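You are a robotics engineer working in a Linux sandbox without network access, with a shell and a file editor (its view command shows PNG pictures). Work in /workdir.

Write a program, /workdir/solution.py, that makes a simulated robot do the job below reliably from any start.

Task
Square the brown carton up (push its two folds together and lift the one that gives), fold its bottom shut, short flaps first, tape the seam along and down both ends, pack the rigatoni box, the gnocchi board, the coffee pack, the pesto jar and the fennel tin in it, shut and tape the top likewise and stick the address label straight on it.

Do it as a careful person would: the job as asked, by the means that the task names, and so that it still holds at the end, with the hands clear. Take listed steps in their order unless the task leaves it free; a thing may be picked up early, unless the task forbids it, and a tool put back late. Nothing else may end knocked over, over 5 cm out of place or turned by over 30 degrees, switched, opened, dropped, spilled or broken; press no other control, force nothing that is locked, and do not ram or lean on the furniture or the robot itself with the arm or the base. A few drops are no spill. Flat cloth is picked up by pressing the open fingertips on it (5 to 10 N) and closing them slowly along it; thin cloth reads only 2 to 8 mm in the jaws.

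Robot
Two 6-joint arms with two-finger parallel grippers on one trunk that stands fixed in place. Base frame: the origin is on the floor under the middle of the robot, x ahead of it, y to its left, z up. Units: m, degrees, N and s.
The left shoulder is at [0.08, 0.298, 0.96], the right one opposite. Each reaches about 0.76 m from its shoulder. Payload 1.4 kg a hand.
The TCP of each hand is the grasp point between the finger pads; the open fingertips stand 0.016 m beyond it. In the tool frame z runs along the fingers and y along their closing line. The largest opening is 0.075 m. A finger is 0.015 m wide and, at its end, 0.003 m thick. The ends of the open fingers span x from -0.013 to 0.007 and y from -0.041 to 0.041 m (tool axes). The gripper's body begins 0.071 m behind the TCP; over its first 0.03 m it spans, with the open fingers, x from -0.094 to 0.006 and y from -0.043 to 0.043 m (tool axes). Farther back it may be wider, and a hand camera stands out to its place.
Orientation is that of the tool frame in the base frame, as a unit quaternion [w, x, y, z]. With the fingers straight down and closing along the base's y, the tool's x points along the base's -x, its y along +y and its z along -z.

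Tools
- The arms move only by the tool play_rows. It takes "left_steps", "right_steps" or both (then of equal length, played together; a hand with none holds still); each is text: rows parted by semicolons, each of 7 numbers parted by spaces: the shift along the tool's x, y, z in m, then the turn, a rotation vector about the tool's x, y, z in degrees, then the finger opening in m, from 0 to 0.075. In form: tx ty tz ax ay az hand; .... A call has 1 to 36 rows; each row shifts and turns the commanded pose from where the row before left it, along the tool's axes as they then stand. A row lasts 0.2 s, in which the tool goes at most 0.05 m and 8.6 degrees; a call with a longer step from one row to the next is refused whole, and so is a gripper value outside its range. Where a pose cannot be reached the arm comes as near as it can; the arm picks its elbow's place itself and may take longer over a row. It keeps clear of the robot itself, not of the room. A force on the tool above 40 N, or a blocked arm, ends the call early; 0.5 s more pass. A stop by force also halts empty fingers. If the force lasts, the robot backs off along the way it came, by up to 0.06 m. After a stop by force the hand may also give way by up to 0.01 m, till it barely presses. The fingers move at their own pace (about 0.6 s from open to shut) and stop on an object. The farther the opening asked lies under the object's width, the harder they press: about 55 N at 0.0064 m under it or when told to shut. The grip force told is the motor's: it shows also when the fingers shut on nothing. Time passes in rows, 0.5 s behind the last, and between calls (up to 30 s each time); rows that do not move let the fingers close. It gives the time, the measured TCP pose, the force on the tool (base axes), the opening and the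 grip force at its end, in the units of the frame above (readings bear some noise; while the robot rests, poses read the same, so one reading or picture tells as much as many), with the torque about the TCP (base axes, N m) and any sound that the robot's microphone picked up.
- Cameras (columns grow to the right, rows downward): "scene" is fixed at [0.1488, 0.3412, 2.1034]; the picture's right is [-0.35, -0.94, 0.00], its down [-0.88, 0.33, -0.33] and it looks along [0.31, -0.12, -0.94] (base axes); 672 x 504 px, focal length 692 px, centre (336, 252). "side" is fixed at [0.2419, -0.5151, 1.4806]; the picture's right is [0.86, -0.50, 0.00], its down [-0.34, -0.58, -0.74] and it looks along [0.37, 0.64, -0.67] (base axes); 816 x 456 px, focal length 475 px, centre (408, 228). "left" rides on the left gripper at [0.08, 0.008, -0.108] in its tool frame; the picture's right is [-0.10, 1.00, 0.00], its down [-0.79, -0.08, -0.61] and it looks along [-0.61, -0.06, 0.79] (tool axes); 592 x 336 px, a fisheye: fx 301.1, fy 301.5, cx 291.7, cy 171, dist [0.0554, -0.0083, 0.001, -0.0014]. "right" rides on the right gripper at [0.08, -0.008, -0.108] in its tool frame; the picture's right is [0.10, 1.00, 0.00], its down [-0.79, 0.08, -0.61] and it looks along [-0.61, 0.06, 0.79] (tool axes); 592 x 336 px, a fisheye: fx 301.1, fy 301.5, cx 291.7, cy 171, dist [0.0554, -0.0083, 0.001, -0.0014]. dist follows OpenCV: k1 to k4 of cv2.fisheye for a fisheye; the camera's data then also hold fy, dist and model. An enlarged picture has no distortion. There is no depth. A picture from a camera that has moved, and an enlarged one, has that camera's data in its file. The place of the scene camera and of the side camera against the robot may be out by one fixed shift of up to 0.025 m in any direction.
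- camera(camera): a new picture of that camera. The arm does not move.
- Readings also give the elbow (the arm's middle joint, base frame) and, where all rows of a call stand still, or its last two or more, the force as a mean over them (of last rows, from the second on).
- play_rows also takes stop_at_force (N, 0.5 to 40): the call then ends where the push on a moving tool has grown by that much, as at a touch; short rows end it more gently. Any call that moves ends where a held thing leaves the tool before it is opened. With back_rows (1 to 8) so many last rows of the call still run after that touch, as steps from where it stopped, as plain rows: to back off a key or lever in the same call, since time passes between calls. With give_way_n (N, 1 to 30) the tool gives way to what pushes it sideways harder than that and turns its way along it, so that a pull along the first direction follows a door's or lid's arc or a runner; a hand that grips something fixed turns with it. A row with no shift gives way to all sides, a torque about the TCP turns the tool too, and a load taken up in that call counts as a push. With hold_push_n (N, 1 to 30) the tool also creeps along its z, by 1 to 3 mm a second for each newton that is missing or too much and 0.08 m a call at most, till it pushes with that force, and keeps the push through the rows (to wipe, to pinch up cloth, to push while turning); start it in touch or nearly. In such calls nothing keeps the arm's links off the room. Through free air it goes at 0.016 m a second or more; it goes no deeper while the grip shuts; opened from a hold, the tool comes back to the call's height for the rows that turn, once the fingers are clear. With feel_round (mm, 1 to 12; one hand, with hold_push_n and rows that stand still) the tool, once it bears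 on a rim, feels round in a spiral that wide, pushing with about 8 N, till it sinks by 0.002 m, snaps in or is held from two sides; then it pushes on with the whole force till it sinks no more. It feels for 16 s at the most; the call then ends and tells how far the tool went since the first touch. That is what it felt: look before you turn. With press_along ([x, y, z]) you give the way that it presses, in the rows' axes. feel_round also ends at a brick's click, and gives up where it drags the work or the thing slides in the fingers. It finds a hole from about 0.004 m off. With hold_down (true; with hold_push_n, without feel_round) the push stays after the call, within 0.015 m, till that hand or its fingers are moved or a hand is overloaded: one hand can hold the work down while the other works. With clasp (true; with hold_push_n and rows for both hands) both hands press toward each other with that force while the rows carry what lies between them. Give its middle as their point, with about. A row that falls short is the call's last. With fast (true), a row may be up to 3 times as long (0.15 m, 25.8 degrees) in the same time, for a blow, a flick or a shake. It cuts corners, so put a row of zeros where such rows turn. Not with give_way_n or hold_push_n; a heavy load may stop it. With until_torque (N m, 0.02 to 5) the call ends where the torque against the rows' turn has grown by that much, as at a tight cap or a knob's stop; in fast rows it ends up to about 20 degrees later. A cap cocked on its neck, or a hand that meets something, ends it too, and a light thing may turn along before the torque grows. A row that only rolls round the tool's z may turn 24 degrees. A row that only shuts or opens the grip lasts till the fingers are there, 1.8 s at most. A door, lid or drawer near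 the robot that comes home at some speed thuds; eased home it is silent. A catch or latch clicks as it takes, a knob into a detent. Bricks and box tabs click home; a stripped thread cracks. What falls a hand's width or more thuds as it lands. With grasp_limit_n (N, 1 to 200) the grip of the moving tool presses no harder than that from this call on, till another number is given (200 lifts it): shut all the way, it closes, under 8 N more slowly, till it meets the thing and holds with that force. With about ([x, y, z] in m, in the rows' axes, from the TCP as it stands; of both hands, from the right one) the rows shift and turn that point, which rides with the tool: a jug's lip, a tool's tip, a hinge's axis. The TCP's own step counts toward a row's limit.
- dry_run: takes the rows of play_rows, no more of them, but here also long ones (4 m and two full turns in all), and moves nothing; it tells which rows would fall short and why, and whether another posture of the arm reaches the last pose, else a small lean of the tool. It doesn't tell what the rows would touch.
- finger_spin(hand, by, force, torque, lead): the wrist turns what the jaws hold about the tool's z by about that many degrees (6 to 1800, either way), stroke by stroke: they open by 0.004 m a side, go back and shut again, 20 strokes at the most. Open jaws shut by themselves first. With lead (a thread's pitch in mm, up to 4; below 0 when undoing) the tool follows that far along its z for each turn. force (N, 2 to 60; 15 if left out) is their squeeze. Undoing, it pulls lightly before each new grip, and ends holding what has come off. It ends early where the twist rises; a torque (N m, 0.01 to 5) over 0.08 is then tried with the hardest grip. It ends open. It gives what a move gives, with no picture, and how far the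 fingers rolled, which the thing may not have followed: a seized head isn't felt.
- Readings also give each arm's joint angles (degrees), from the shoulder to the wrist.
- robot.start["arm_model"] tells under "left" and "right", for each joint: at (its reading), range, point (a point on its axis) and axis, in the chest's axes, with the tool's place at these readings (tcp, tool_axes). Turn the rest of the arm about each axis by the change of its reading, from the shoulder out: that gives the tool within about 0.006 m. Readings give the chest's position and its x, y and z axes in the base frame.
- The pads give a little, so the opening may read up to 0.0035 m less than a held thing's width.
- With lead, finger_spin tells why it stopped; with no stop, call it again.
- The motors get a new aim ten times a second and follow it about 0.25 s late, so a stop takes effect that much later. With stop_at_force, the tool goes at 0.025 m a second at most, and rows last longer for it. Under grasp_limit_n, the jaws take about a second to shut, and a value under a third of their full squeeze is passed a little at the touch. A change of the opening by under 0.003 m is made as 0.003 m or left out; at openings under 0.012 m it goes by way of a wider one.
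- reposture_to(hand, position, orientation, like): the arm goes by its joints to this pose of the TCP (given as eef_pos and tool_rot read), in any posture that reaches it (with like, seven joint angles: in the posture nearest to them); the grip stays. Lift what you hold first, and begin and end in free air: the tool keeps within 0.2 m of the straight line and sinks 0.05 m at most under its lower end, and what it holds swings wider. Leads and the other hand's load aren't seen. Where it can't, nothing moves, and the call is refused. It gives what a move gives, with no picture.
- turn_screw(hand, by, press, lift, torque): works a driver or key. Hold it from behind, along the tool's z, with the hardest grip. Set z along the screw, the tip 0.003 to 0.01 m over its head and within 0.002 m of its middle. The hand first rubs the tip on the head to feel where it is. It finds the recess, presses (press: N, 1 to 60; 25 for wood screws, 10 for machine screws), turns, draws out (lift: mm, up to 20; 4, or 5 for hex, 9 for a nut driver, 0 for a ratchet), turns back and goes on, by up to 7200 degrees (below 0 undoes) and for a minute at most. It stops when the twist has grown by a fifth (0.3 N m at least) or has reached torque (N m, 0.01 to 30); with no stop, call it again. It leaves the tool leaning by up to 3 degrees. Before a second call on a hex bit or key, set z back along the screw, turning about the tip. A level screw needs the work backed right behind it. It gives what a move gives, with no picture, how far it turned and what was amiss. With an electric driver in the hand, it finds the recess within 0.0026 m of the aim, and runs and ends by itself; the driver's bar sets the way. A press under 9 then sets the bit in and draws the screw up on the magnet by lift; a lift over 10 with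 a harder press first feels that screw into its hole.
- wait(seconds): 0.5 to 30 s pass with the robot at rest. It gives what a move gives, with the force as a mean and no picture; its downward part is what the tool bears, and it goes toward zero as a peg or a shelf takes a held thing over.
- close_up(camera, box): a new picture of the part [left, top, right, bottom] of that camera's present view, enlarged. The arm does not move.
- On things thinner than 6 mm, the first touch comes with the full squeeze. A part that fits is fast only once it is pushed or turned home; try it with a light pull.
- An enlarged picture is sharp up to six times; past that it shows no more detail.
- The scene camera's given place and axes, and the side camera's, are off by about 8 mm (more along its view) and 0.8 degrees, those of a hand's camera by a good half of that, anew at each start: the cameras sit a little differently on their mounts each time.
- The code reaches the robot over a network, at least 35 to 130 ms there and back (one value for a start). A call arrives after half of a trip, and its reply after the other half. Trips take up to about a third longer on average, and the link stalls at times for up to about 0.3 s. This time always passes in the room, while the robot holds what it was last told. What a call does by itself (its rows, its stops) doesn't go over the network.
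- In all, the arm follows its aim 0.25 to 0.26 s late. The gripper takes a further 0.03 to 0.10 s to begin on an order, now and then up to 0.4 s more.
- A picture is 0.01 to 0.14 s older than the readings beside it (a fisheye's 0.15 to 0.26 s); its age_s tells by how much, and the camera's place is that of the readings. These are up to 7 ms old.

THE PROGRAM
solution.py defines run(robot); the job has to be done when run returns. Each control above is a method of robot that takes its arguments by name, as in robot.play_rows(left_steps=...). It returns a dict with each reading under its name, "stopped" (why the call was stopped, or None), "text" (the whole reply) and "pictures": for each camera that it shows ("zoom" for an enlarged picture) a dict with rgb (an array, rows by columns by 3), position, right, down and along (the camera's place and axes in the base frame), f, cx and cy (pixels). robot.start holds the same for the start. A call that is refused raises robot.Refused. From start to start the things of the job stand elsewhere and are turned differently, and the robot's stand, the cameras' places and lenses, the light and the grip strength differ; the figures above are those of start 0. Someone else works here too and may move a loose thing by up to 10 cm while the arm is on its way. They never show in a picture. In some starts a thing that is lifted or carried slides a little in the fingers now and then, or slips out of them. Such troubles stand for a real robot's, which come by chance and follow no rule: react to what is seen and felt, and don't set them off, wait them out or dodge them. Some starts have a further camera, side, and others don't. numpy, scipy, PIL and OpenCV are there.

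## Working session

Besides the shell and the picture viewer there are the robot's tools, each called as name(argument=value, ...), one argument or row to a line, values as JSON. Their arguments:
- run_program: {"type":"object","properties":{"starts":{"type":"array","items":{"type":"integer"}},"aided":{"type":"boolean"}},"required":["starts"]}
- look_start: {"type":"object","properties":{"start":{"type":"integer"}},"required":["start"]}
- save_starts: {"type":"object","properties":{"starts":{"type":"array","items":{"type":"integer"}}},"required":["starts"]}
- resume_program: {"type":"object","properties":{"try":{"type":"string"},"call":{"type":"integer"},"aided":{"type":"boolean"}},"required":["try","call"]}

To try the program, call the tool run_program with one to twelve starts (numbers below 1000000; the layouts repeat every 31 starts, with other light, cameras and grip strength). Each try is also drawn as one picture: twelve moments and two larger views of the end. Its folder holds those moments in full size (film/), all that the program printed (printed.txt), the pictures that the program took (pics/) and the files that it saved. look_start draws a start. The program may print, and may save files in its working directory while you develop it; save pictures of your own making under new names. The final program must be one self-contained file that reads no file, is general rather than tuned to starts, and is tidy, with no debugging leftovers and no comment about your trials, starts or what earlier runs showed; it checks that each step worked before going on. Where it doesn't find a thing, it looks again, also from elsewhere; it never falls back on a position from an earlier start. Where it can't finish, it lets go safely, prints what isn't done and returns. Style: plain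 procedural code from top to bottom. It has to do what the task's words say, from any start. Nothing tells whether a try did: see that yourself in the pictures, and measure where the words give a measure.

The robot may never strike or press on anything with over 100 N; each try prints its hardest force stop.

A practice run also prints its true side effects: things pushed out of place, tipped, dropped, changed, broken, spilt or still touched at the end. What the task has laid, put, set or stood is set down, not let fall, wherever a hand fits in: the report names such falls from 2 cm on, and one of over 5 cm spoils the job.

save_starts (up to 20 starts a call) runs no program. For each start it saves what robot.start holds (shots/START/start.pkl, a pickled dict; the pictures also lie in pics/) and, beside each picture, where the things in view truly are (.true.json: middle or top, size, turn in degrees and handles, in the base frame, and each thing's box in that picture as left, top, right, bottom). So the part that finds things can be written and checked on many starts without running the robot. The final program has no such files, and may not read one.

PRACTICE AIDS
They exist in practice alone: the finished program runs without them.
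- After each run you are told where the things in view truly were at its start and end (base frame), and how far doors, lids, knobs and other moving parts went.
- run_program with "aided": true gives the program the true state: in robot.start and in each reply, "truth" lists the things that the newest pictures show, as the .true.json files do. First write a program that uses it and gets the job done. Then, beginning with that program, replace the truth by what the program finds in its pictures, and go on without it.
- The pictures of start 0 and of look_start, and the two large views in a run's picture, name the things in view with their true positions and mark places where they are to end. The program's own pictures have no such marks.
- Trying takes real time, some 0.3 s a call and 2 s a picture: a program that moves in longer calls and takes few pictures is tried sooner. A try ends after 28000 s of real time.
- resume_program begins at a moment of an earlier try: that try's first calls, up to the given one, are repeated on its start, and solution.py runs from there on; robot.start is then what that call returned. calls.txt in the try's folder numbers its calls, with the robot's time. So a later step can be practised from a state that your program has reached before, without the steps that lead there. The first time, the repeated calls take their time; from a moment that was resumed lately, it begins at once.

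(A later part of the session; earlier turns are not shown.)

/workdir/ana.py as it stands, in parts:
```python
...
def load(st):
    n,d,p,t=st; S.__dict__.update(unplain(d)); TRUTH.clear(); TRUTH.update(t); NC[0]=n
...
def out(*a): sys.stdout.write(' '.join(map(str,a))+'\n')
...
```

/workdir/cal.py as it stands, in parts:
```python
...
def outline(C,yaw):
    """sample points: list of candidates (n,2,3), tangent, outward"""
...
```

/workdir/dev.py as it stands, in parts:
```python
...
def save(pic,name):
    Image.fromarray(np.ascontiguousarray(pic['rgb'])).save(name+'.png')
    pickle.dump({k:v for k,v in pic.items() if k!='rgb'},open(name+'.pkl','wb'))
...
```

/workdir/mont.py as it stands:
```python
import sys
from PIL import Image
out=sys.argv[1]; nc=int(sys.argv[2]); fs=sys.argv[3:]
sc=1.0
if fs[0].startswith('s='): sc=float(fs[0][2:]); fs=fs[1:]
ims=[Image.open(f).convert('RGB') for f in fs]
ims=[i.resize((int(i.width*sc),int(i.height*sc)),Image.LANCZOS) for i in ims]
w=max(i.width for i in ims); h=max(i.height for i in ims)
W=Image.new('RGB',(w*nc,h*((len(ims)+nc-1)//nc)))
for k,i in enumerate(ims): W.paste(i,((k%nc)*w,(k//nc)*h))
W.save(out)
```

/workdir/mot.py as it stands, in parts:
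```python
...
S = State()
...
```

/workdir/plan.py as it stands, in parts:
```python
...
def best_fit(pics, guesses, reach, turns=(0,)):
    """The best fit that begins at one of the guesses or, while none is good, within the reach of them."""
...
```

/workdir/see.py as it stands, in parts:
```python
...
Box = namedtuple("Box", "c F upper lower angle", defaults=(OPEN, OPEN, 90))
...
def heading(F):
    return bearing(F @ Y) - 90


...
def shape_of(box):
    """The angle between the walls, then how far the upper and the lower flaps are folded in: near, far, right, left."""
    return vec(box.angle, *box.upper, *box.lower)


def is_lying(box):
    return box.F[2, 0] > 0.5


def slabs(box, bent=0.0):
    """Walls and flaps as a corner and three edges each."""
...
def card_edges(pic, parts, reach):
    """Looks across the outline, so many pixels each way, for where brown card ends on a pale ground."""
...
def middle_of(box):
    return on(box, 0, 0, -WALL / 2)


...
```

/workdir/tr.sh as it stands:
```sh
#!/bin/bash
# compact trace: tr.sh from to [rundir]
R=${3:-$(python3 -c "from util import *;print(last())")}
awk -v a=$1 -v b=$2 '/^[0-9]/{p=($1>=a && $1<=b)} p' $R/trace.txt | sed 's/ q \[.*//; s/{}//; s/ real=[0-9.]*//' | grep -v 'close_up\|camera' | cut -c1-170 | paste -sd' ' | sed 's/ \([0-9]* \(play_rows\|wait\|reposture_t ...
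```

View /workdir/v/m.png

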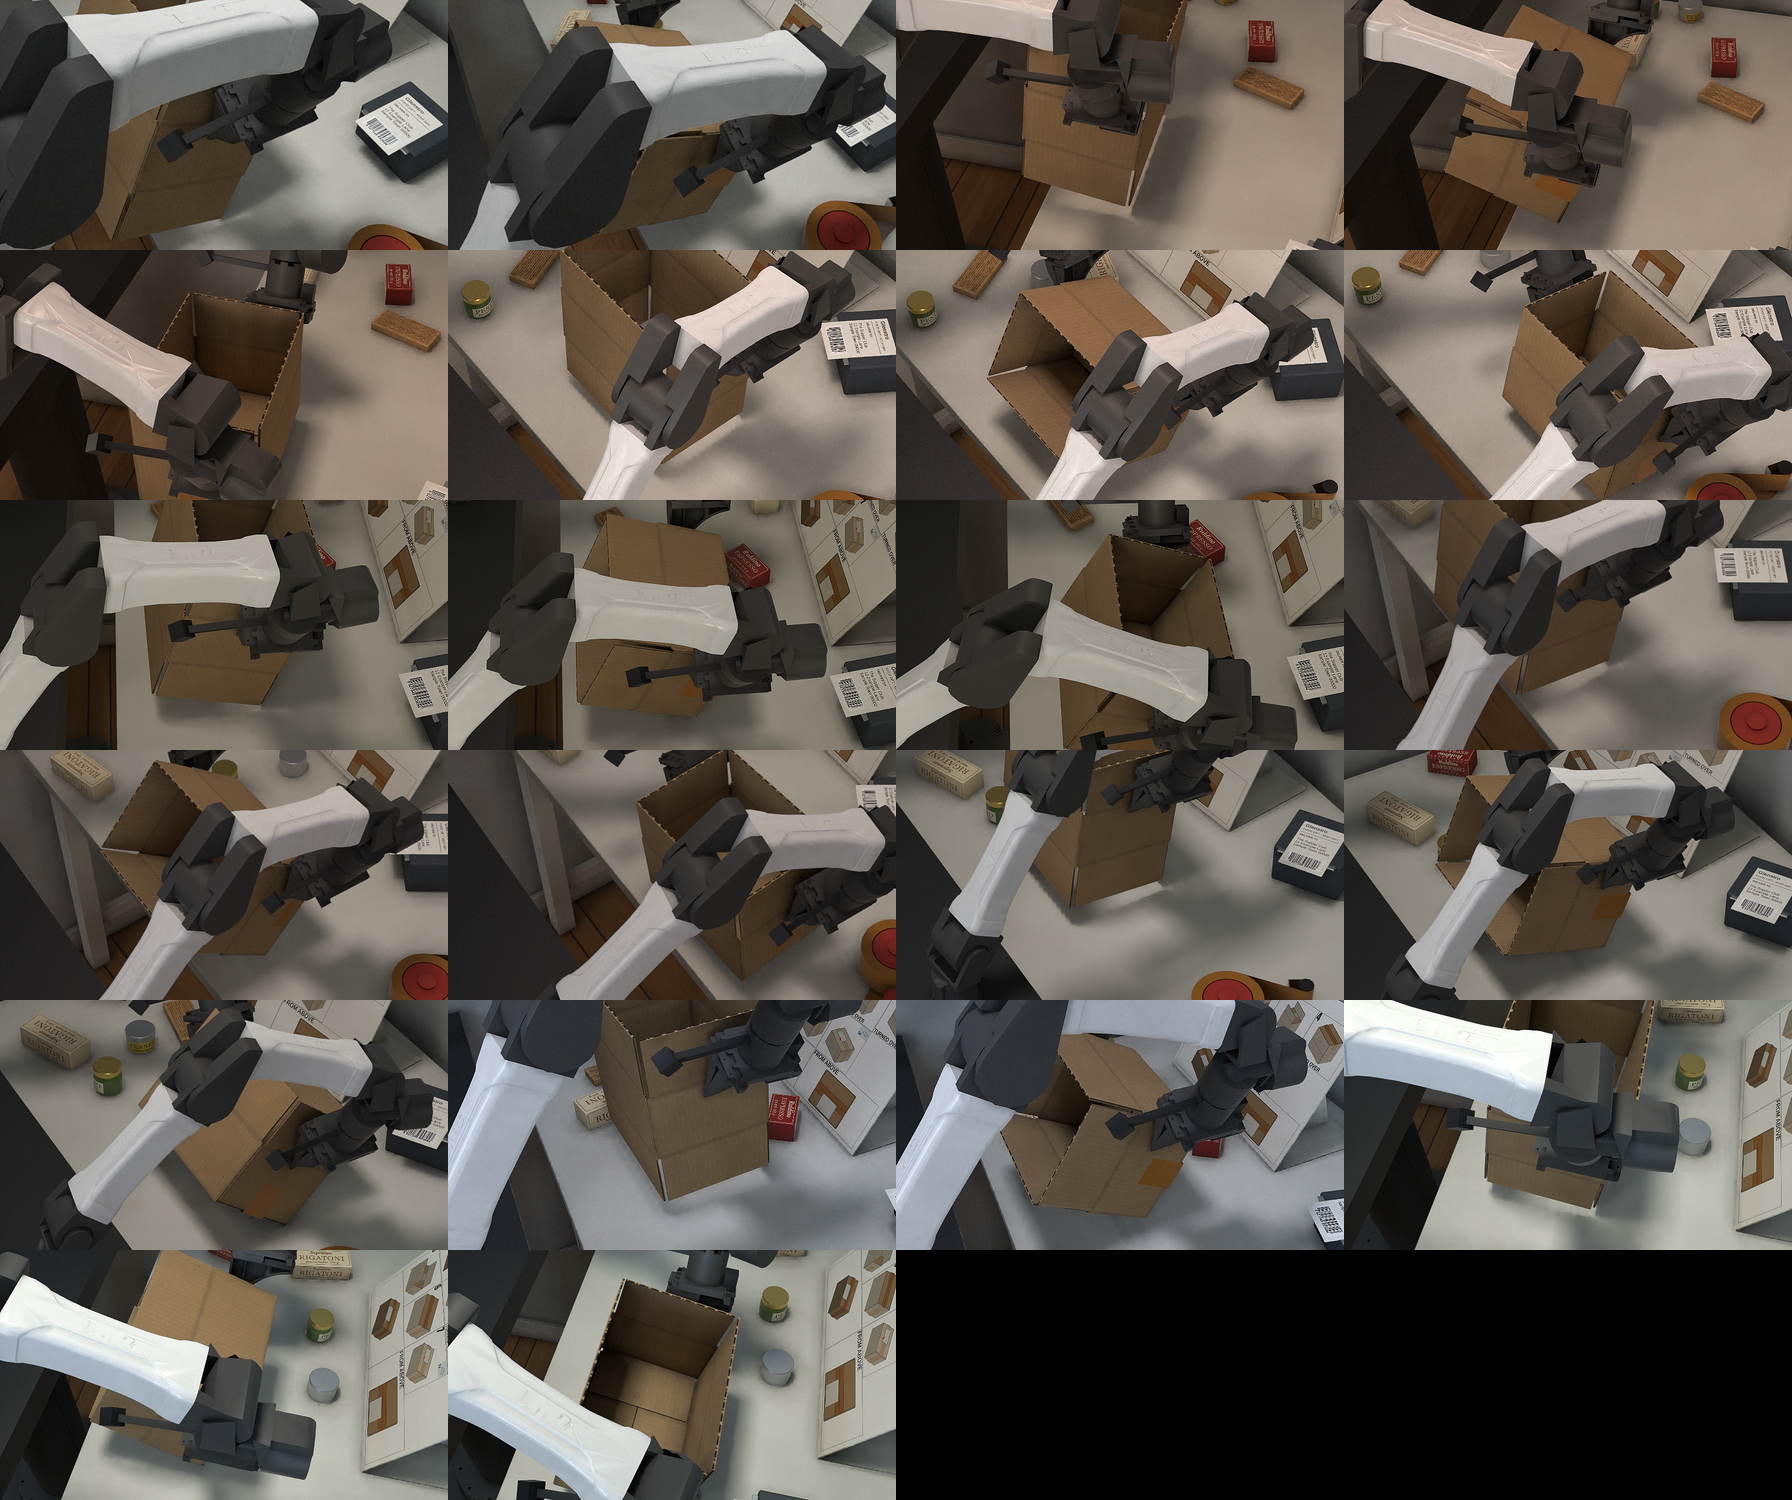

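```bash
cd /workdir; ./tr.sh 216 224 runs/060_start7 | cut -c1-230; echo; ./tr.sh 219 227 runs/060_start5 | cut -c1-230; echo; ./tr.sh 218 226 runs/060_start0 | cut -c1-230; grep -h "^cal" runs/060_start{7,5,0,3,14,9,22,28}/log.txt | sed 's/array//g; s/  */ /g'
```

```text
216 t=413.4 l cmd [0.408 0.09 0.975] err [-1 -0 -1] rot [0 -0 -0] F [0 0 3] w 0.0000 r cmd [0.408 -0.25 0.975] err [0 -2 -1] rot [-0 0 0] F [-1 1 3] w 0.0000
217 t=415.1 l cmd [0.408 0.065 0.876] err [-0 -1 -2] rot [-0 0 0] F [1 -0 2] w 0.0000 r cmd [0.408 -0.225 0.876] err [1 -1 -1] rot [-0 0 0] F [-2 0 2] w 0.0000
218 t=417.6 l cmd [0.408 0.044 0.876] err [-0 -1 0] rot [-0 -0 0] ff [0 -7 0] F [1 7 2] w 0.0000 r cmd [0.408 -0.204 0.876] err [-0 0 -1] rot [-0 0 1] ff [-0 7 0] F [1 -8 -3] w 0.0000
219 t=422.2 l cmd [0.424 0.044 0.91 ] err [-2 0 -1] rot [-0 -0 0] ff [0 -7 0] F [-7 7 -2] w 0.0000 r cmd [0.424 -0.204 0.91 ] err [3 0 -1] rot [0 -1 0] ff [0 7 0] F [-6 -5 -1] w 0.0000
221 t=425.1 l cmd [0.424 0.044 0.858] err [-5 1 3] rot [-0 1 0] ff [0 -7 0] F [-0 7 5] w 0.0000 r cmd [0.424 -0.204 0.858] err [-3 1 4] rot [1 1 -0] ff [0 7 0] F [-1 -7 5] w 0.0000
222 t=426.9 l cmd [0.424 0.07 0.858] err [-1 0 -3] rot [0 0 1] F [7 -1 0] w 0.0000 r cmd [0.424 -0.23 0.858] err [1 -0 -1] rot [0 0 -0] F [-3 2 1] w 0.0000
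223 t=428.5 l cmd [0.424 0.09 0.958] err [-2 -1 -2] rot [-0 1 1] F [5 -2 1] w 0.0000 r cmd [0.424 -0.25 0.958] err [-0 -1 -3] rot [-0 1 -0] F [5 -1 2] w 0.0000
224 t=431.7 l cmd [0.36 0.13 0.998] err [0 -2 -2] rot [-0 0 1] F [-3 1 -2] w 0.0747 r cmd [0.36 -0.29 0.998] err [2 0 -2] rot [0 0 -0] F [0 0 -3] w 0.0747

219 t=407.5 l cmd [0.4 0.091 0.928] err [-2 -0 0] rot [0 -0 -0] F [-1 1 2] w 0.0000 r cmd [0.396 -0.249 0.928] err [-2 -3 1] rot [-0 0 0] F [-1 0 1] w 0.0000
220 t=409.1 l cmd [0.399 0.066 0.828] err [1 0 1] rot [-0 0 0] F [2 0 3] w 0.0000 r cmd [0.396 -0.224 0.828] err [-2 -2 1] rot [-0 0 0] F [-0 1 3] w 0.0000
221 t=411.5 l cmd [0.399 0.045 0.828] err [0 -2 2] rot [-0 -0 -0] ff [-0 -7 0] F [-1 7 -1] w 0.0000 r cmd [0.397 -0.203 0.828] err [-3 0 -0] rot [0 0 1] ff [0 7 0] F [-0 -8 3] w 0.0000
222 t=416.1 l cmd [0.43 -0.046 0.869] err [-2 0 1] rot [-0 0 -1] ff [0 -7 0] F [-6 8 -0] w 0.0000 r cmd [0.43 -0.294 0.869] err [2 2 2] rot [1 -1 -0] ff [0 7 0] F [-5 -4 -1] w 0.0000
224 t=418.3 l cmd [0.43 -0.046 0.834] err [-8 -1 5] rot [-1 2 -0] ff [0 -7 0] F [2 5 4] w 0.0000 r cmd [0.43 -0.294 0.834] err [-4 2 5] rot [1 1 -0] ff [0 7 0] F [-1 -6 4] w 0.0000
225 t=419.9 l cmd [0.43 -0.02 0.834] err [-2 1 -2] rot [0 1 0] F [7 -4 -1] w 0.0000 r cmd [0.43 -0.32 0.834] err [-1 -1 1] rot [0 -0 -0] F [-4 1 2] w 0.0000
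226 t=421.4 l cmd [0.43 0 0.934] err [-2 -0 -2] rot [0 1 0] F [4 -4 1] w 0.0000 r cmd [0.43 -0.34 0.934] err [-3 -3 -2] rot [-0 0 -0] F [5 -3 1] w 0.0000
227 t=424.6 l cmd [0.36 0.04 0.969] err [0 0 -2] rot [-0 0 0] F [-0 0 -2] w 0.0749 r cmd [0.36 -0.38 0.969] err [-1 -2 -2] rot [0 0 0] F [-0 -0 -1] w 0.0750

218 t=412.6 l cmd [0.41 0.093 0.975] err [1 1 0] rot [0 -0 -0] F [3 -1 3] w 0.0000 r cmd [0.407 -0.247 0.975] err [0 0 -4] rot [-0 -0 0] F [0 -0 2] w 0.0000
219 t=414.2 l cmd [0.41 0.068 0.876] err [0 -1 0] rot [-0 0 -0] F [1 0 4] w 0.0000 r cmd [0.407 -0.222 0.876] err [1 2 -2] rot [-0 0 0] F [0 -1 2] w 0.0000
220 t=416.6 l cmd [0.41 0.047 0.876] err [1 -1 1] rot [-0 -0 -1] ff [-0 -7 0] F [-2 8 -2] w 0.0000 r cmd [0.408 -0.201 0.876] err [-0 1 -3] rot [-0 -0 0] ff [0 7 0] F [1 -7 3] w 0.0000
221 t=421.2 l cmd [0.434 0.044 0.91 ] err [-1 0 1] rot [-0 0 0] ff [0 -7 0] F [-7 8 -2] w 0.0000 r cmd [0.434 -0.204 0.91 ] err [2 1 -2] rot [0 -1 0] ff [0 7 0] F [-6 -5 -1] w 0.0000
223 t=423.9 l cmd [0.434 0.044 0.858] err [-5 1 4] rot [-0 2 -0] ff [0 -7 0] F [-1 6 4] w 0.0000 r cmd [0.434 -0.204 0.858] err [-5 2 3] rot [1 1 -0] ff [0 7 0] F [-1 -7 5] w 0.0000
224 t=425.5 l cmd [0.434 0.07 0.858] err [2 1 -2] rot [0 0 0] F [6 -2 -2] w 0.0000 r cmd [0.434 -0.23 0.858] err [1 1 -2] rot [0 -0 -0] F [-6 0 1] w 0.0000
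225 t=427.4 l cmd [0.434 0.09 0.958] err [1 -1 -1] rot [-0 1 0] F [5 -1 2] w 0.0000 r cmd [0.434 -0.25 0.958] err [-0 -1 -5] rot [-0 1 -0] F [4 0 1] w 0.0000
226 t=430.6 l cmd [0.36 0.13 0.998] err [2 -1 1] rot [-0 -0 0] F [4 -0 1] w 0.0748 r cmd [0.36 -0.29 0.998] err [3 1 -3] rot [1 -0 -0] F [1 -0 0] w 0.0742
cal [-18.585 -5.036 0. ] -0.9 [([ 0.5, 0.6, -0.4, 1.5, -0.1, 1.5]), ([-0.9, 0.5, 1. , 3.9, -0.2, 2.4])]
cal [-12.408 1.225 0. ] -0.1 [([-1. , 0.5, 0.4, 3.4, -2.1, -1.7]), ([ 0.2, -0.2, 0.3, 0.9, 0.1, 3.1])]
cal [-2.395 0.875 0. ] -0.2 [([ 0.4, 0.3, -0.3, -0.5, 1. , -1.1]), ([-0.3, 0.2, -0.3, 1.2, -1.4, -1.8])]
cal [-10.921 1.348 0. ] 0.3 [([-0.6, 0.3, 0.2, 2.9, -1.3, 0.4]), ([-0.5, -0.4, 0.7, 1.6, -2.6, -3.2])]
cal [-7.289 -2.44 0. ] -0.7 [([ 0.2, 0.7, -0.2, 1.3, 0. , 3.9]), ([-0.2, -0.1, 0.1, 1.8, -0.2, -1.1])]
cal [-5.927 0.607 0. ] -0.2 [([ 0.3, 0.3, 0.2, 0.8, 1.1, -1.5]), ([ 0.3, 0.7, -0.3, 1. , 0.7, -1.4])]
cal [-5.542 -4.344 0. ] -0.0 [([ 0.1, -0. , 0.1, 0.1, -1.1, 3. ]), ([ 0.3, 0.4, 0.1, 1.6, 1.6, -0.2])]
cal [-11.696 -0.763 0. ] -1.0 [([ 0.3, -0.3, 0.1, 1.9, 0.9, -0. ]), ([ 0. , -0.4, 0.4, 2.5, 0.6, 1.4])]
```

```bash
cd /workdir; export OMP_NUM_THREADS=1; cat ana.py; python3 mont.py v/m.png 2 s=1.0 runs/060_start7/p219_hang.png runs/060_start5/p222_hang.png runs/060_start0/p221_hang.png runs/060_start14/p207_hang.png
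```

```text
import pickle,sys,glob,numpy as np
src=''.join(open(f).read() for f in ['kin.py','mot.py','see.py','plan.py','job.py','pack.py'])+open('dev.py').read()
exec(src)
def states(d):
    f=open(d+'/states.pkl','rb'); L=[]
    while True:
        try: L.append(pickle.load(f))
        except EOFError: return L
def load(st):
    n,d,p,t=st; S.__dict__.update(unplain(d)); TRUTH.clear(); TRUTH.update(t); NC[0]=n
import json
def picture(d,name,st=None):
    j=json.load(open(d+'/pics/'+name+'.json')); cam=name.split('_')[1]; cam='scene' if cam=='zoom' else cam
    pic={k:(vec(*v) if isinstance(v,list) and k!='dist' else v) for k,v in j.items()}; pic['rgb']=np.array(Image.open(d+'/pics/'+name+'.png').convert('RGB'))
    S.last={}
    for h in SIDE:
        q=Rot.from_matrix(S.sent[h][1]).as_quat(); S.last.update({h+'_eef_pos':list(S.sent[h][0]),h+'_tool_rot':[q[3],*q[:3]],h+'_grip_width':S.cmd[h].grip})
    return developed(pic,cam)
def out(*a): sys.stdout.write(' '.join(map(str,a))+'\n')
log=lambda *a:0
```

View /workdir/v/m.png

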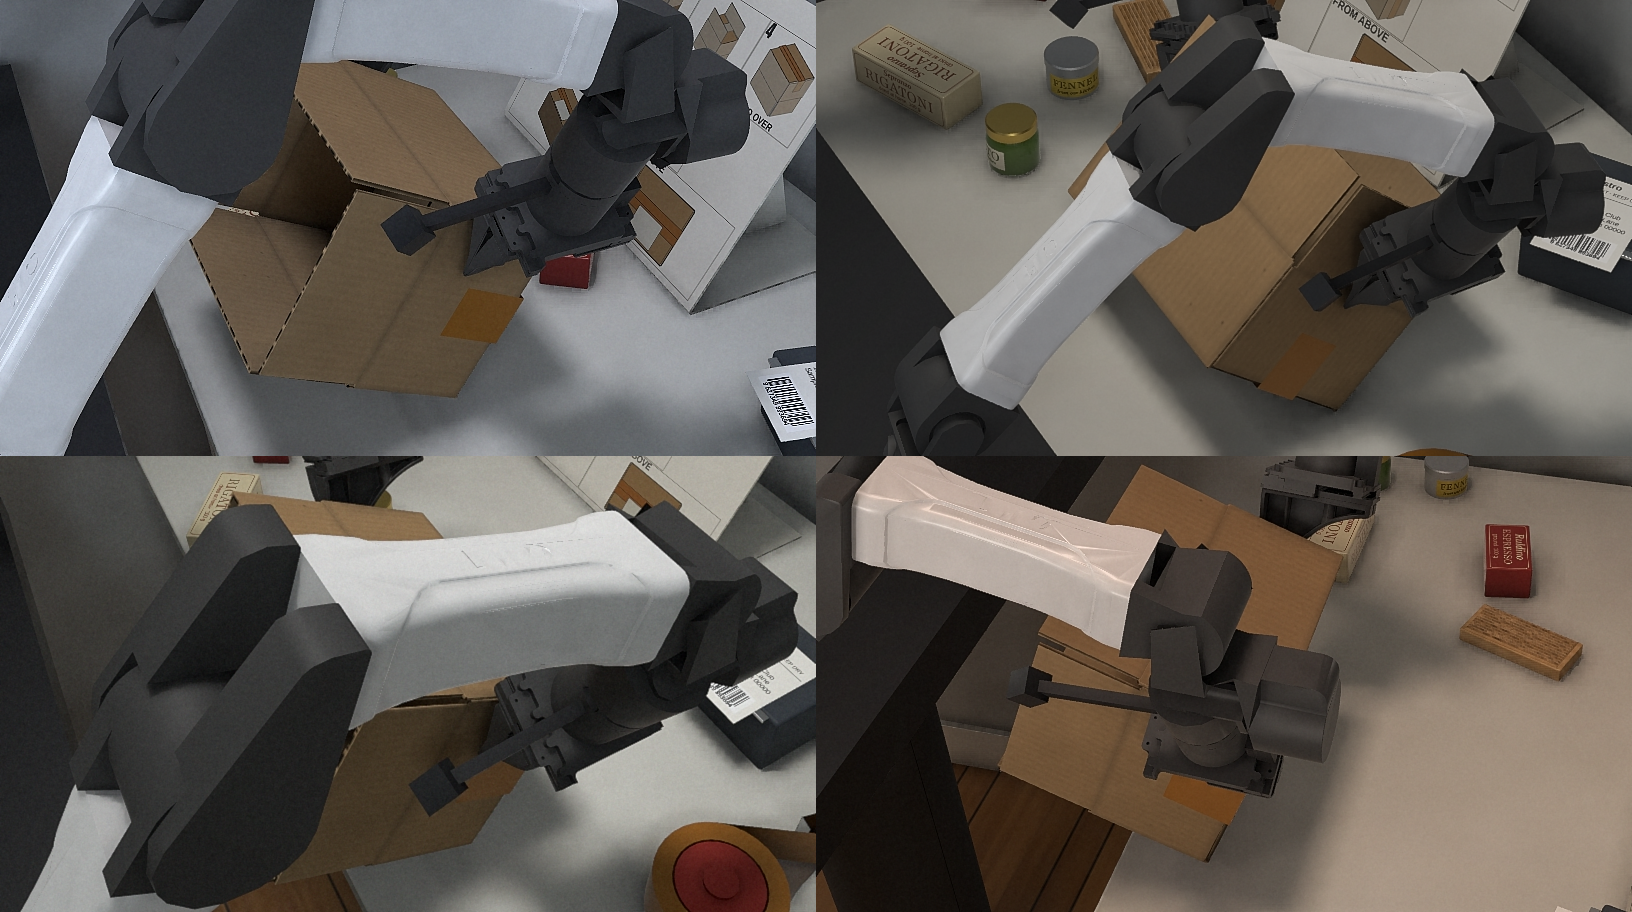

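```bash
cd /workdir; export OMP_NUM_THREADS=1; cat > vloc.py <<'E'
exec(open('ana.py').read())
def unpack(d,n):
    pics,guesses,T,g,c=pickle.load(open('%s/loc_%03d.pkl'%(d,n),'rb'))
    for p in pics: p['rgb']=cv2.imdecode(p['rgb'],1).astype(np.float32)
    return pics,[Box(*b) for b in guesses],T,g
def draw(pics,box,name='v/m.png',bent=0.0):
    ims=[]
    for p in pics:
        im=np.clip(p['rgb']*1.3,0,255).astype(np.uint8).copy()
        if box is not None:
            parts=slabs(box,bent)
            for u,v in outline(p,parts)[2]: cv2.circle(im,(int(u),int(v)),1,(0,0,255),-1)
            for u,v in card_edges(p,parts,max(3,0.005*p['f']/np.linalg.norm(box.c-p['position'])))[2]: cv2.circle(im,(int(u),int(v)),1,(0,255,0),-1)
        ims.append(cv2.resize(im,None,fx=420/im.shape[0],fy=420/im.shape[0]))
    return np.hstack(ims)
if __name__=='__main__':
    rows=[]
    for a in sys.argv[1:]:
        d,n=a.split(':'); d='runs/'+d; pics,G,T,S.gauge=unpack(d,int(n))
        fit=best_fit(pics,G,0.06); out(a,'%.2f'%fit.support,middle_of(fit.box),'%.0f'%heading(fit.box.F),fit.shape.round(0),is_lying(fit.box))
        rows.append(draw(pics,fit.box,bent=fit.shape-shape_of(fit.box)))
    w=max(r.shape[1] for r in rows); Image.fromarray(np.vstack([np.pad(r,((0,0),(0,w-r.shape[1]),(0,0))) for r in rows])).save('v/m.png')
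E
ls runs/060_start0/loc* | tail -2; python3 vloc.py 060_start0:237 060_start7:227 060_start14:215;  ./tr.sh 324 329 runs/060_start5 | cut -c1-250; grep -a -A3 "^32[5-8] " runs/060_start5/trace.txt | grep -ao ' [lr] cmd\| q \[.*' | paste -sd' '; ./tr.sh 243 247 runs/060_start9 | cut -c1-250;
```

```text
runs/060_start0/loc_217.pkl
runs/060_start0/loc_237.pkl
060_start0:237 0.33 [ 0.404 -0.079  0.828] -7 [90.  0.  0. -0.  0. 90. 90. 90. 90.] True
060_start7:227 0.45 [ 0.348 -0.077  0.828] 2 [90.  0.  0.  0. -0. 90. 90. 90. 90.] True
060_start14:215 0.46 [ 0.431 -0.077  0.828] -6 [90.  0.  0.  0.  0. 90. 90. 90. 90.] True
324 t=603.0 {'grasp_limit_n': 200} l cmd [0.374 0.082 0.745] err [-1 -0 1] rot [0 0 0] F [-5 3 1] w 0.0749
325 t=604.9 l cmd [0.388 0.077 0.923] err [-2 -0 -17] rot [-11 -17 0] F [5 -3 -0] w 0.0749
326 t=607.9 l cmd [0.176 0.284 0.99 ] err [-0 -1 0] rot [0 -0 0] F [-0 -3 1] w 0.0749
328 t=611.0 l cmd [0.113 0.195 0.99 ] err [29 38 -2] rot [0 -0 26] F [11 8 -2] w 0.0749 r cmd [0.113 -0.195 0.99 ] err [27 -40 0] rot [0 -0 -24] F [-1 1 -0] w 0.0750 !! stopped in row 9 (left hand): the arm was blocked (forearm on something outside);
 l cmd  q [33.6, 30.1, 0.0, 77.6, 62.1, 89.2, 14.2]  l cmd  q [14.4, -56.5, 0.0, 129.1, 72.9, 95.0, 6.4]  l cmd  q [50.3, -58.3, 0.0, 129.4, 75.2, 98.7, 12.7]  r cmd  q [37.6, -56.9, 0.0, 129.6, 76.0, 89.2, -4.3]
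243 t=465.6 l cmd [0.367 0.066 0.924] err [-1 1 -3] rot [0 0 -1] F [-1 3 -2] w 0.0747
244 t=468.8 l cmd [0.176 0.284 0.99 ] err [2 1 -1] rot [0 -0 -0] F [1 -1 3] w 0.0747
246 t=472.3 l cmd [0.113 0.195 0.99 ] err [30 41 -2] rot [-0 -0 26] F [1 1 1] w 0.0747 r cmd [0.113 -0.195 0.99 ] err [30 -42 1] rot [0 -0 -26] F [0 0 0] w 0.0747 !! stopped in row 8 (left hand): the arm was blocked (forearm on something outside); th
```

View /workdir/v/m.png

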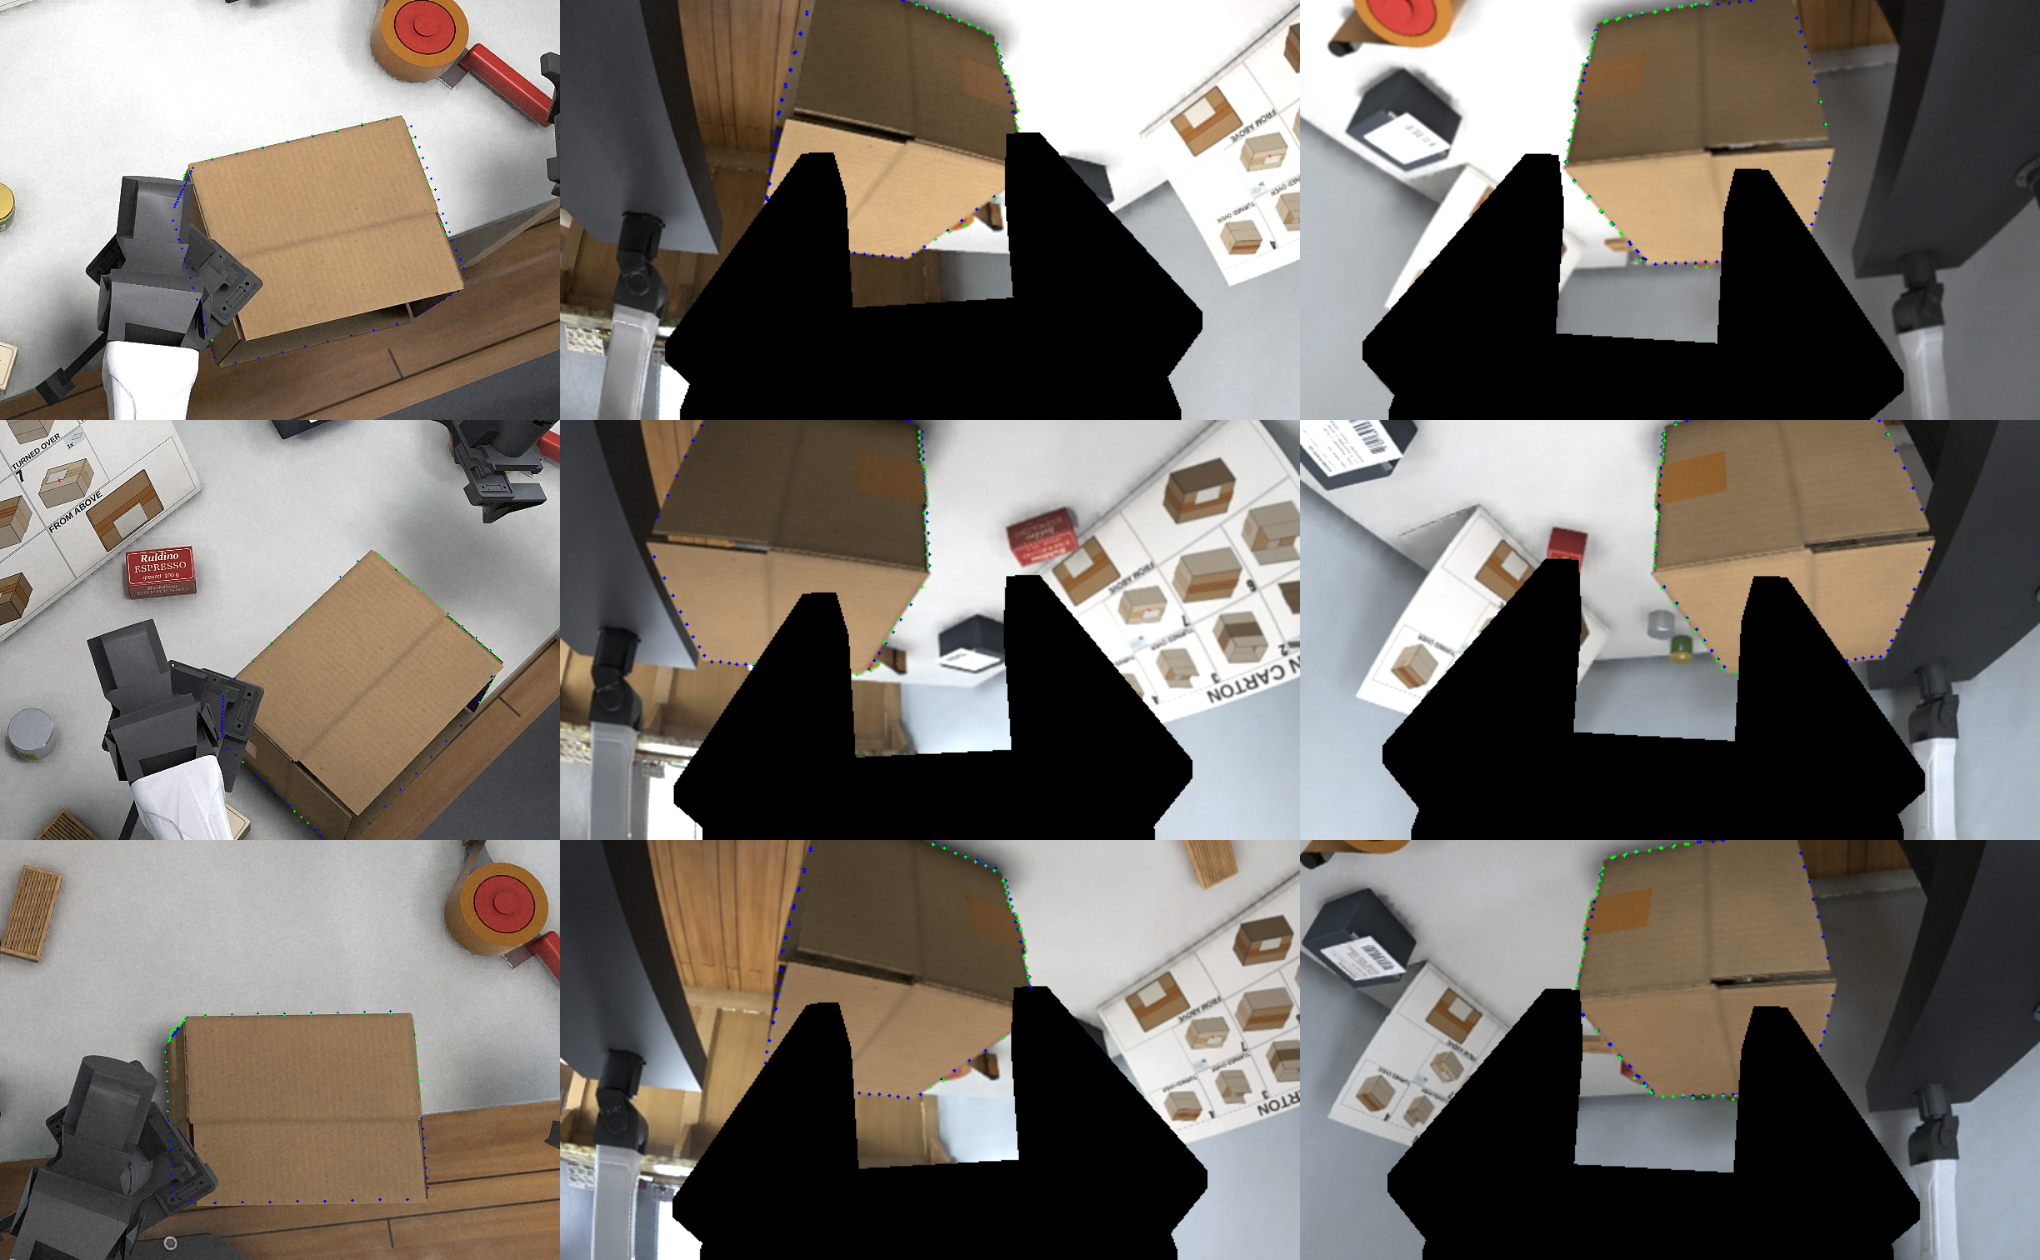

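```bash
cd /workdir; export OMP_NUM_THREADS=1; ./tr.sh 352 362 runs/060_start3 | cut -c1-250; ./tr.sh 355 359 runs/060_start28 | cut -c1-200;  ls runs/060_start14/pics | tail -14 | grep png | paste -sd' '; ls runs/060_start3/pics | grep png | tail -32 | paste -sd' '; grep -a -i "fall\|fell\|drop\|slip" runs/060_start3/*.txt | grep -av "^runs/060_start3/\(trace\|log\)" | cut -c1-300 | head
```

```text
352 t=687.1 l cmd [0.176 0.284 0.99 ] err [2 2 -1] rot [-0 -0 0] F [1 -1 3] w 0.0750 r cmd [0.176 -0.284 0.99 ] err [0 -1 -0] rot [1 -0 0] F [0 -1 2] w 0.0748
354 t=690.2 r cmd [0.361 0.048 0.989] err [3 -0 0] rot [1 -1 -0] F [-4 -6 -3] w 0.0748
355 t=692.2 r cmd [0.361 0.048 0.818] err [2 -1 2] rot [0 -0 -0] F [-2 -2 2] w 0.0748
357 t=694.2 r cmd [0.387 0.079 0.76 ] err [2 -0 2] rot [0 -0 -0] F [-4 -3 2] w 0.0748
358 t=697.0 {'grasp_limit_n': 18} r cmd [0.387 0.079 0.76 ] err [2 1 3] rot [0 -0 0] F [-1 -1 1] w 0.0492
359 t=698.0 r cmd [0.387 0.079 0.78 ] err [2 -0 -2] rot [-0 0 0] F [0 -1 -5] w 0.0492
360 t=700.0 r cmd [0.387 0.079 0.984] err [1 2 -90] rot [1 -0 0] F [-0 -0 1] w 0.0296 !! stopped in row 4 (right hand): the held thing left the tool; the commanded pose is now the measured one ['stopped in row 4 (right hand): the held thing left the 
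362 wait t=701.9 {'seconds': 1}
356 t=690.4 r cmd [0.351 0.069 0.984] err [-4 -9 -7] rot [12 -8 -3] F [5 6 4] w 0.0750
357 t=692.5 r cmd [0.351 0.069 0.81 ] err [-1 0 -0] rot [-0 -0 -0] F [-1 0 3] w 0.0750
359 t=694.7 r cmd [0.351 0.069 0.74 ] err [-1 -1 15] rot [-1 -0 -0] F [-6 -3 27] w 0.0745
489_right.png 490_scene.png 492_right.png 494_right.png 496_right.png 498_right.png 500_right.png
364_right.png 375_scene.png 376_zoom.png 379_left.png 388_scene.png 390_scene.png 392_left.png 394_zoom.png 397_right.png 402_zoom.png 408_scene.png 410_scene.png 412_left.png 414_zoom.png 415_zoom.png 418_left.png 423_scene.png 425_scene.png 427_left.png 429_zoom.png 430_zoom.png 433_left.png 442_scene.png 444_scene.png 446_left.png 448_zoom.png 449_zoom.png 452_right.png 463_scene.png 465_scene.png 467_left.png 469_zoom.png
```

```bash
cd /workdir; export OMP_NUM_THREADS=1; head -c 600 runs/060_start3/calls.txt; echo; sed -n 312,316p runs/060_start3/calls.txt | cut -c1-200;  ls runs/060_start3/pics | grep png | sed -n 60,110p | paste -sd' '; python3 mont.py v/m.png 3 s=1.0 runs/060_start3/pics/{408_scene,412_left,414_zoom,397_right}.png runs/060_start14/pics/{492_right,494_right,496_right,490_scene}.png runs/060_start3/pics/418_left.png
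```

```text
1 2.6 s play_rows
2 2.6 s camera
3 2.9 s close_up
4 5.2 s play_rows
5 7.8 s play_rows
6 7.8 s camera
7 9.6 s play_rows
8 9.7 s camera
9 11.5 s play_rows
10 11.5 s camera
11 14.1 s play_rows
12 14.2 s camera
13 16.0 s play_rows
14 16.1 s camera
15 17.8 s play_rows
16 17.9 s camera
17 21.3 s play_rows
18 21.3 s camera
19 24.7 s play_rows
20 24.8 s camera
21 27.4 s play_rows
22 27.4 s camera
23 29.2 s play_rows
24 29.3 s camera
25 33.1 s play_rows
26 34.5 s play_rows
27 37.0 s play_rows
28 37.1 s camera
29 38.9 s play_rows
30 39.1 s camera
31 40.9 s play_rows
32 41.0 s camera
33 42.7 s play_rows

312 610.0 s play_rows
313 611.9 s play_rows
314 612.0 s camera
315 613.7 s wait
316 614.9 s play_rows
246_zoom.png 252_zoom.png 253_left.png 254_right.png 259_zoom.png 265_zoom.png 266_left.png 267_right.png 269_scene.png 270_zoom.png 273_left.png 283_scene.png 285_scene.png 287_left.png 289_zoom.png 292_right.png 304_scene.png 305_zoom.png 308_left.png 317_scene.png 319_scene.png 321_left.png 323_zoom.png 326_right.png 338_scene.png 339_zoom.png 342_left.png 351_scene.png 352_zoom.png 355_right.png 360_scene.png 361_zoom.png 364_right.png 375_scene.png 376_zoom.png 379_left.png 388_scene.png 390_scene.png 392_left.png 394_zoom.png 397_right.png 402_zoom.png 408_scene.png 410_scene.png 412_left.png 414_zoom.png 415_zoom.png 418_left.png 423_scene.png 425_scene.png 427_left.png
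```

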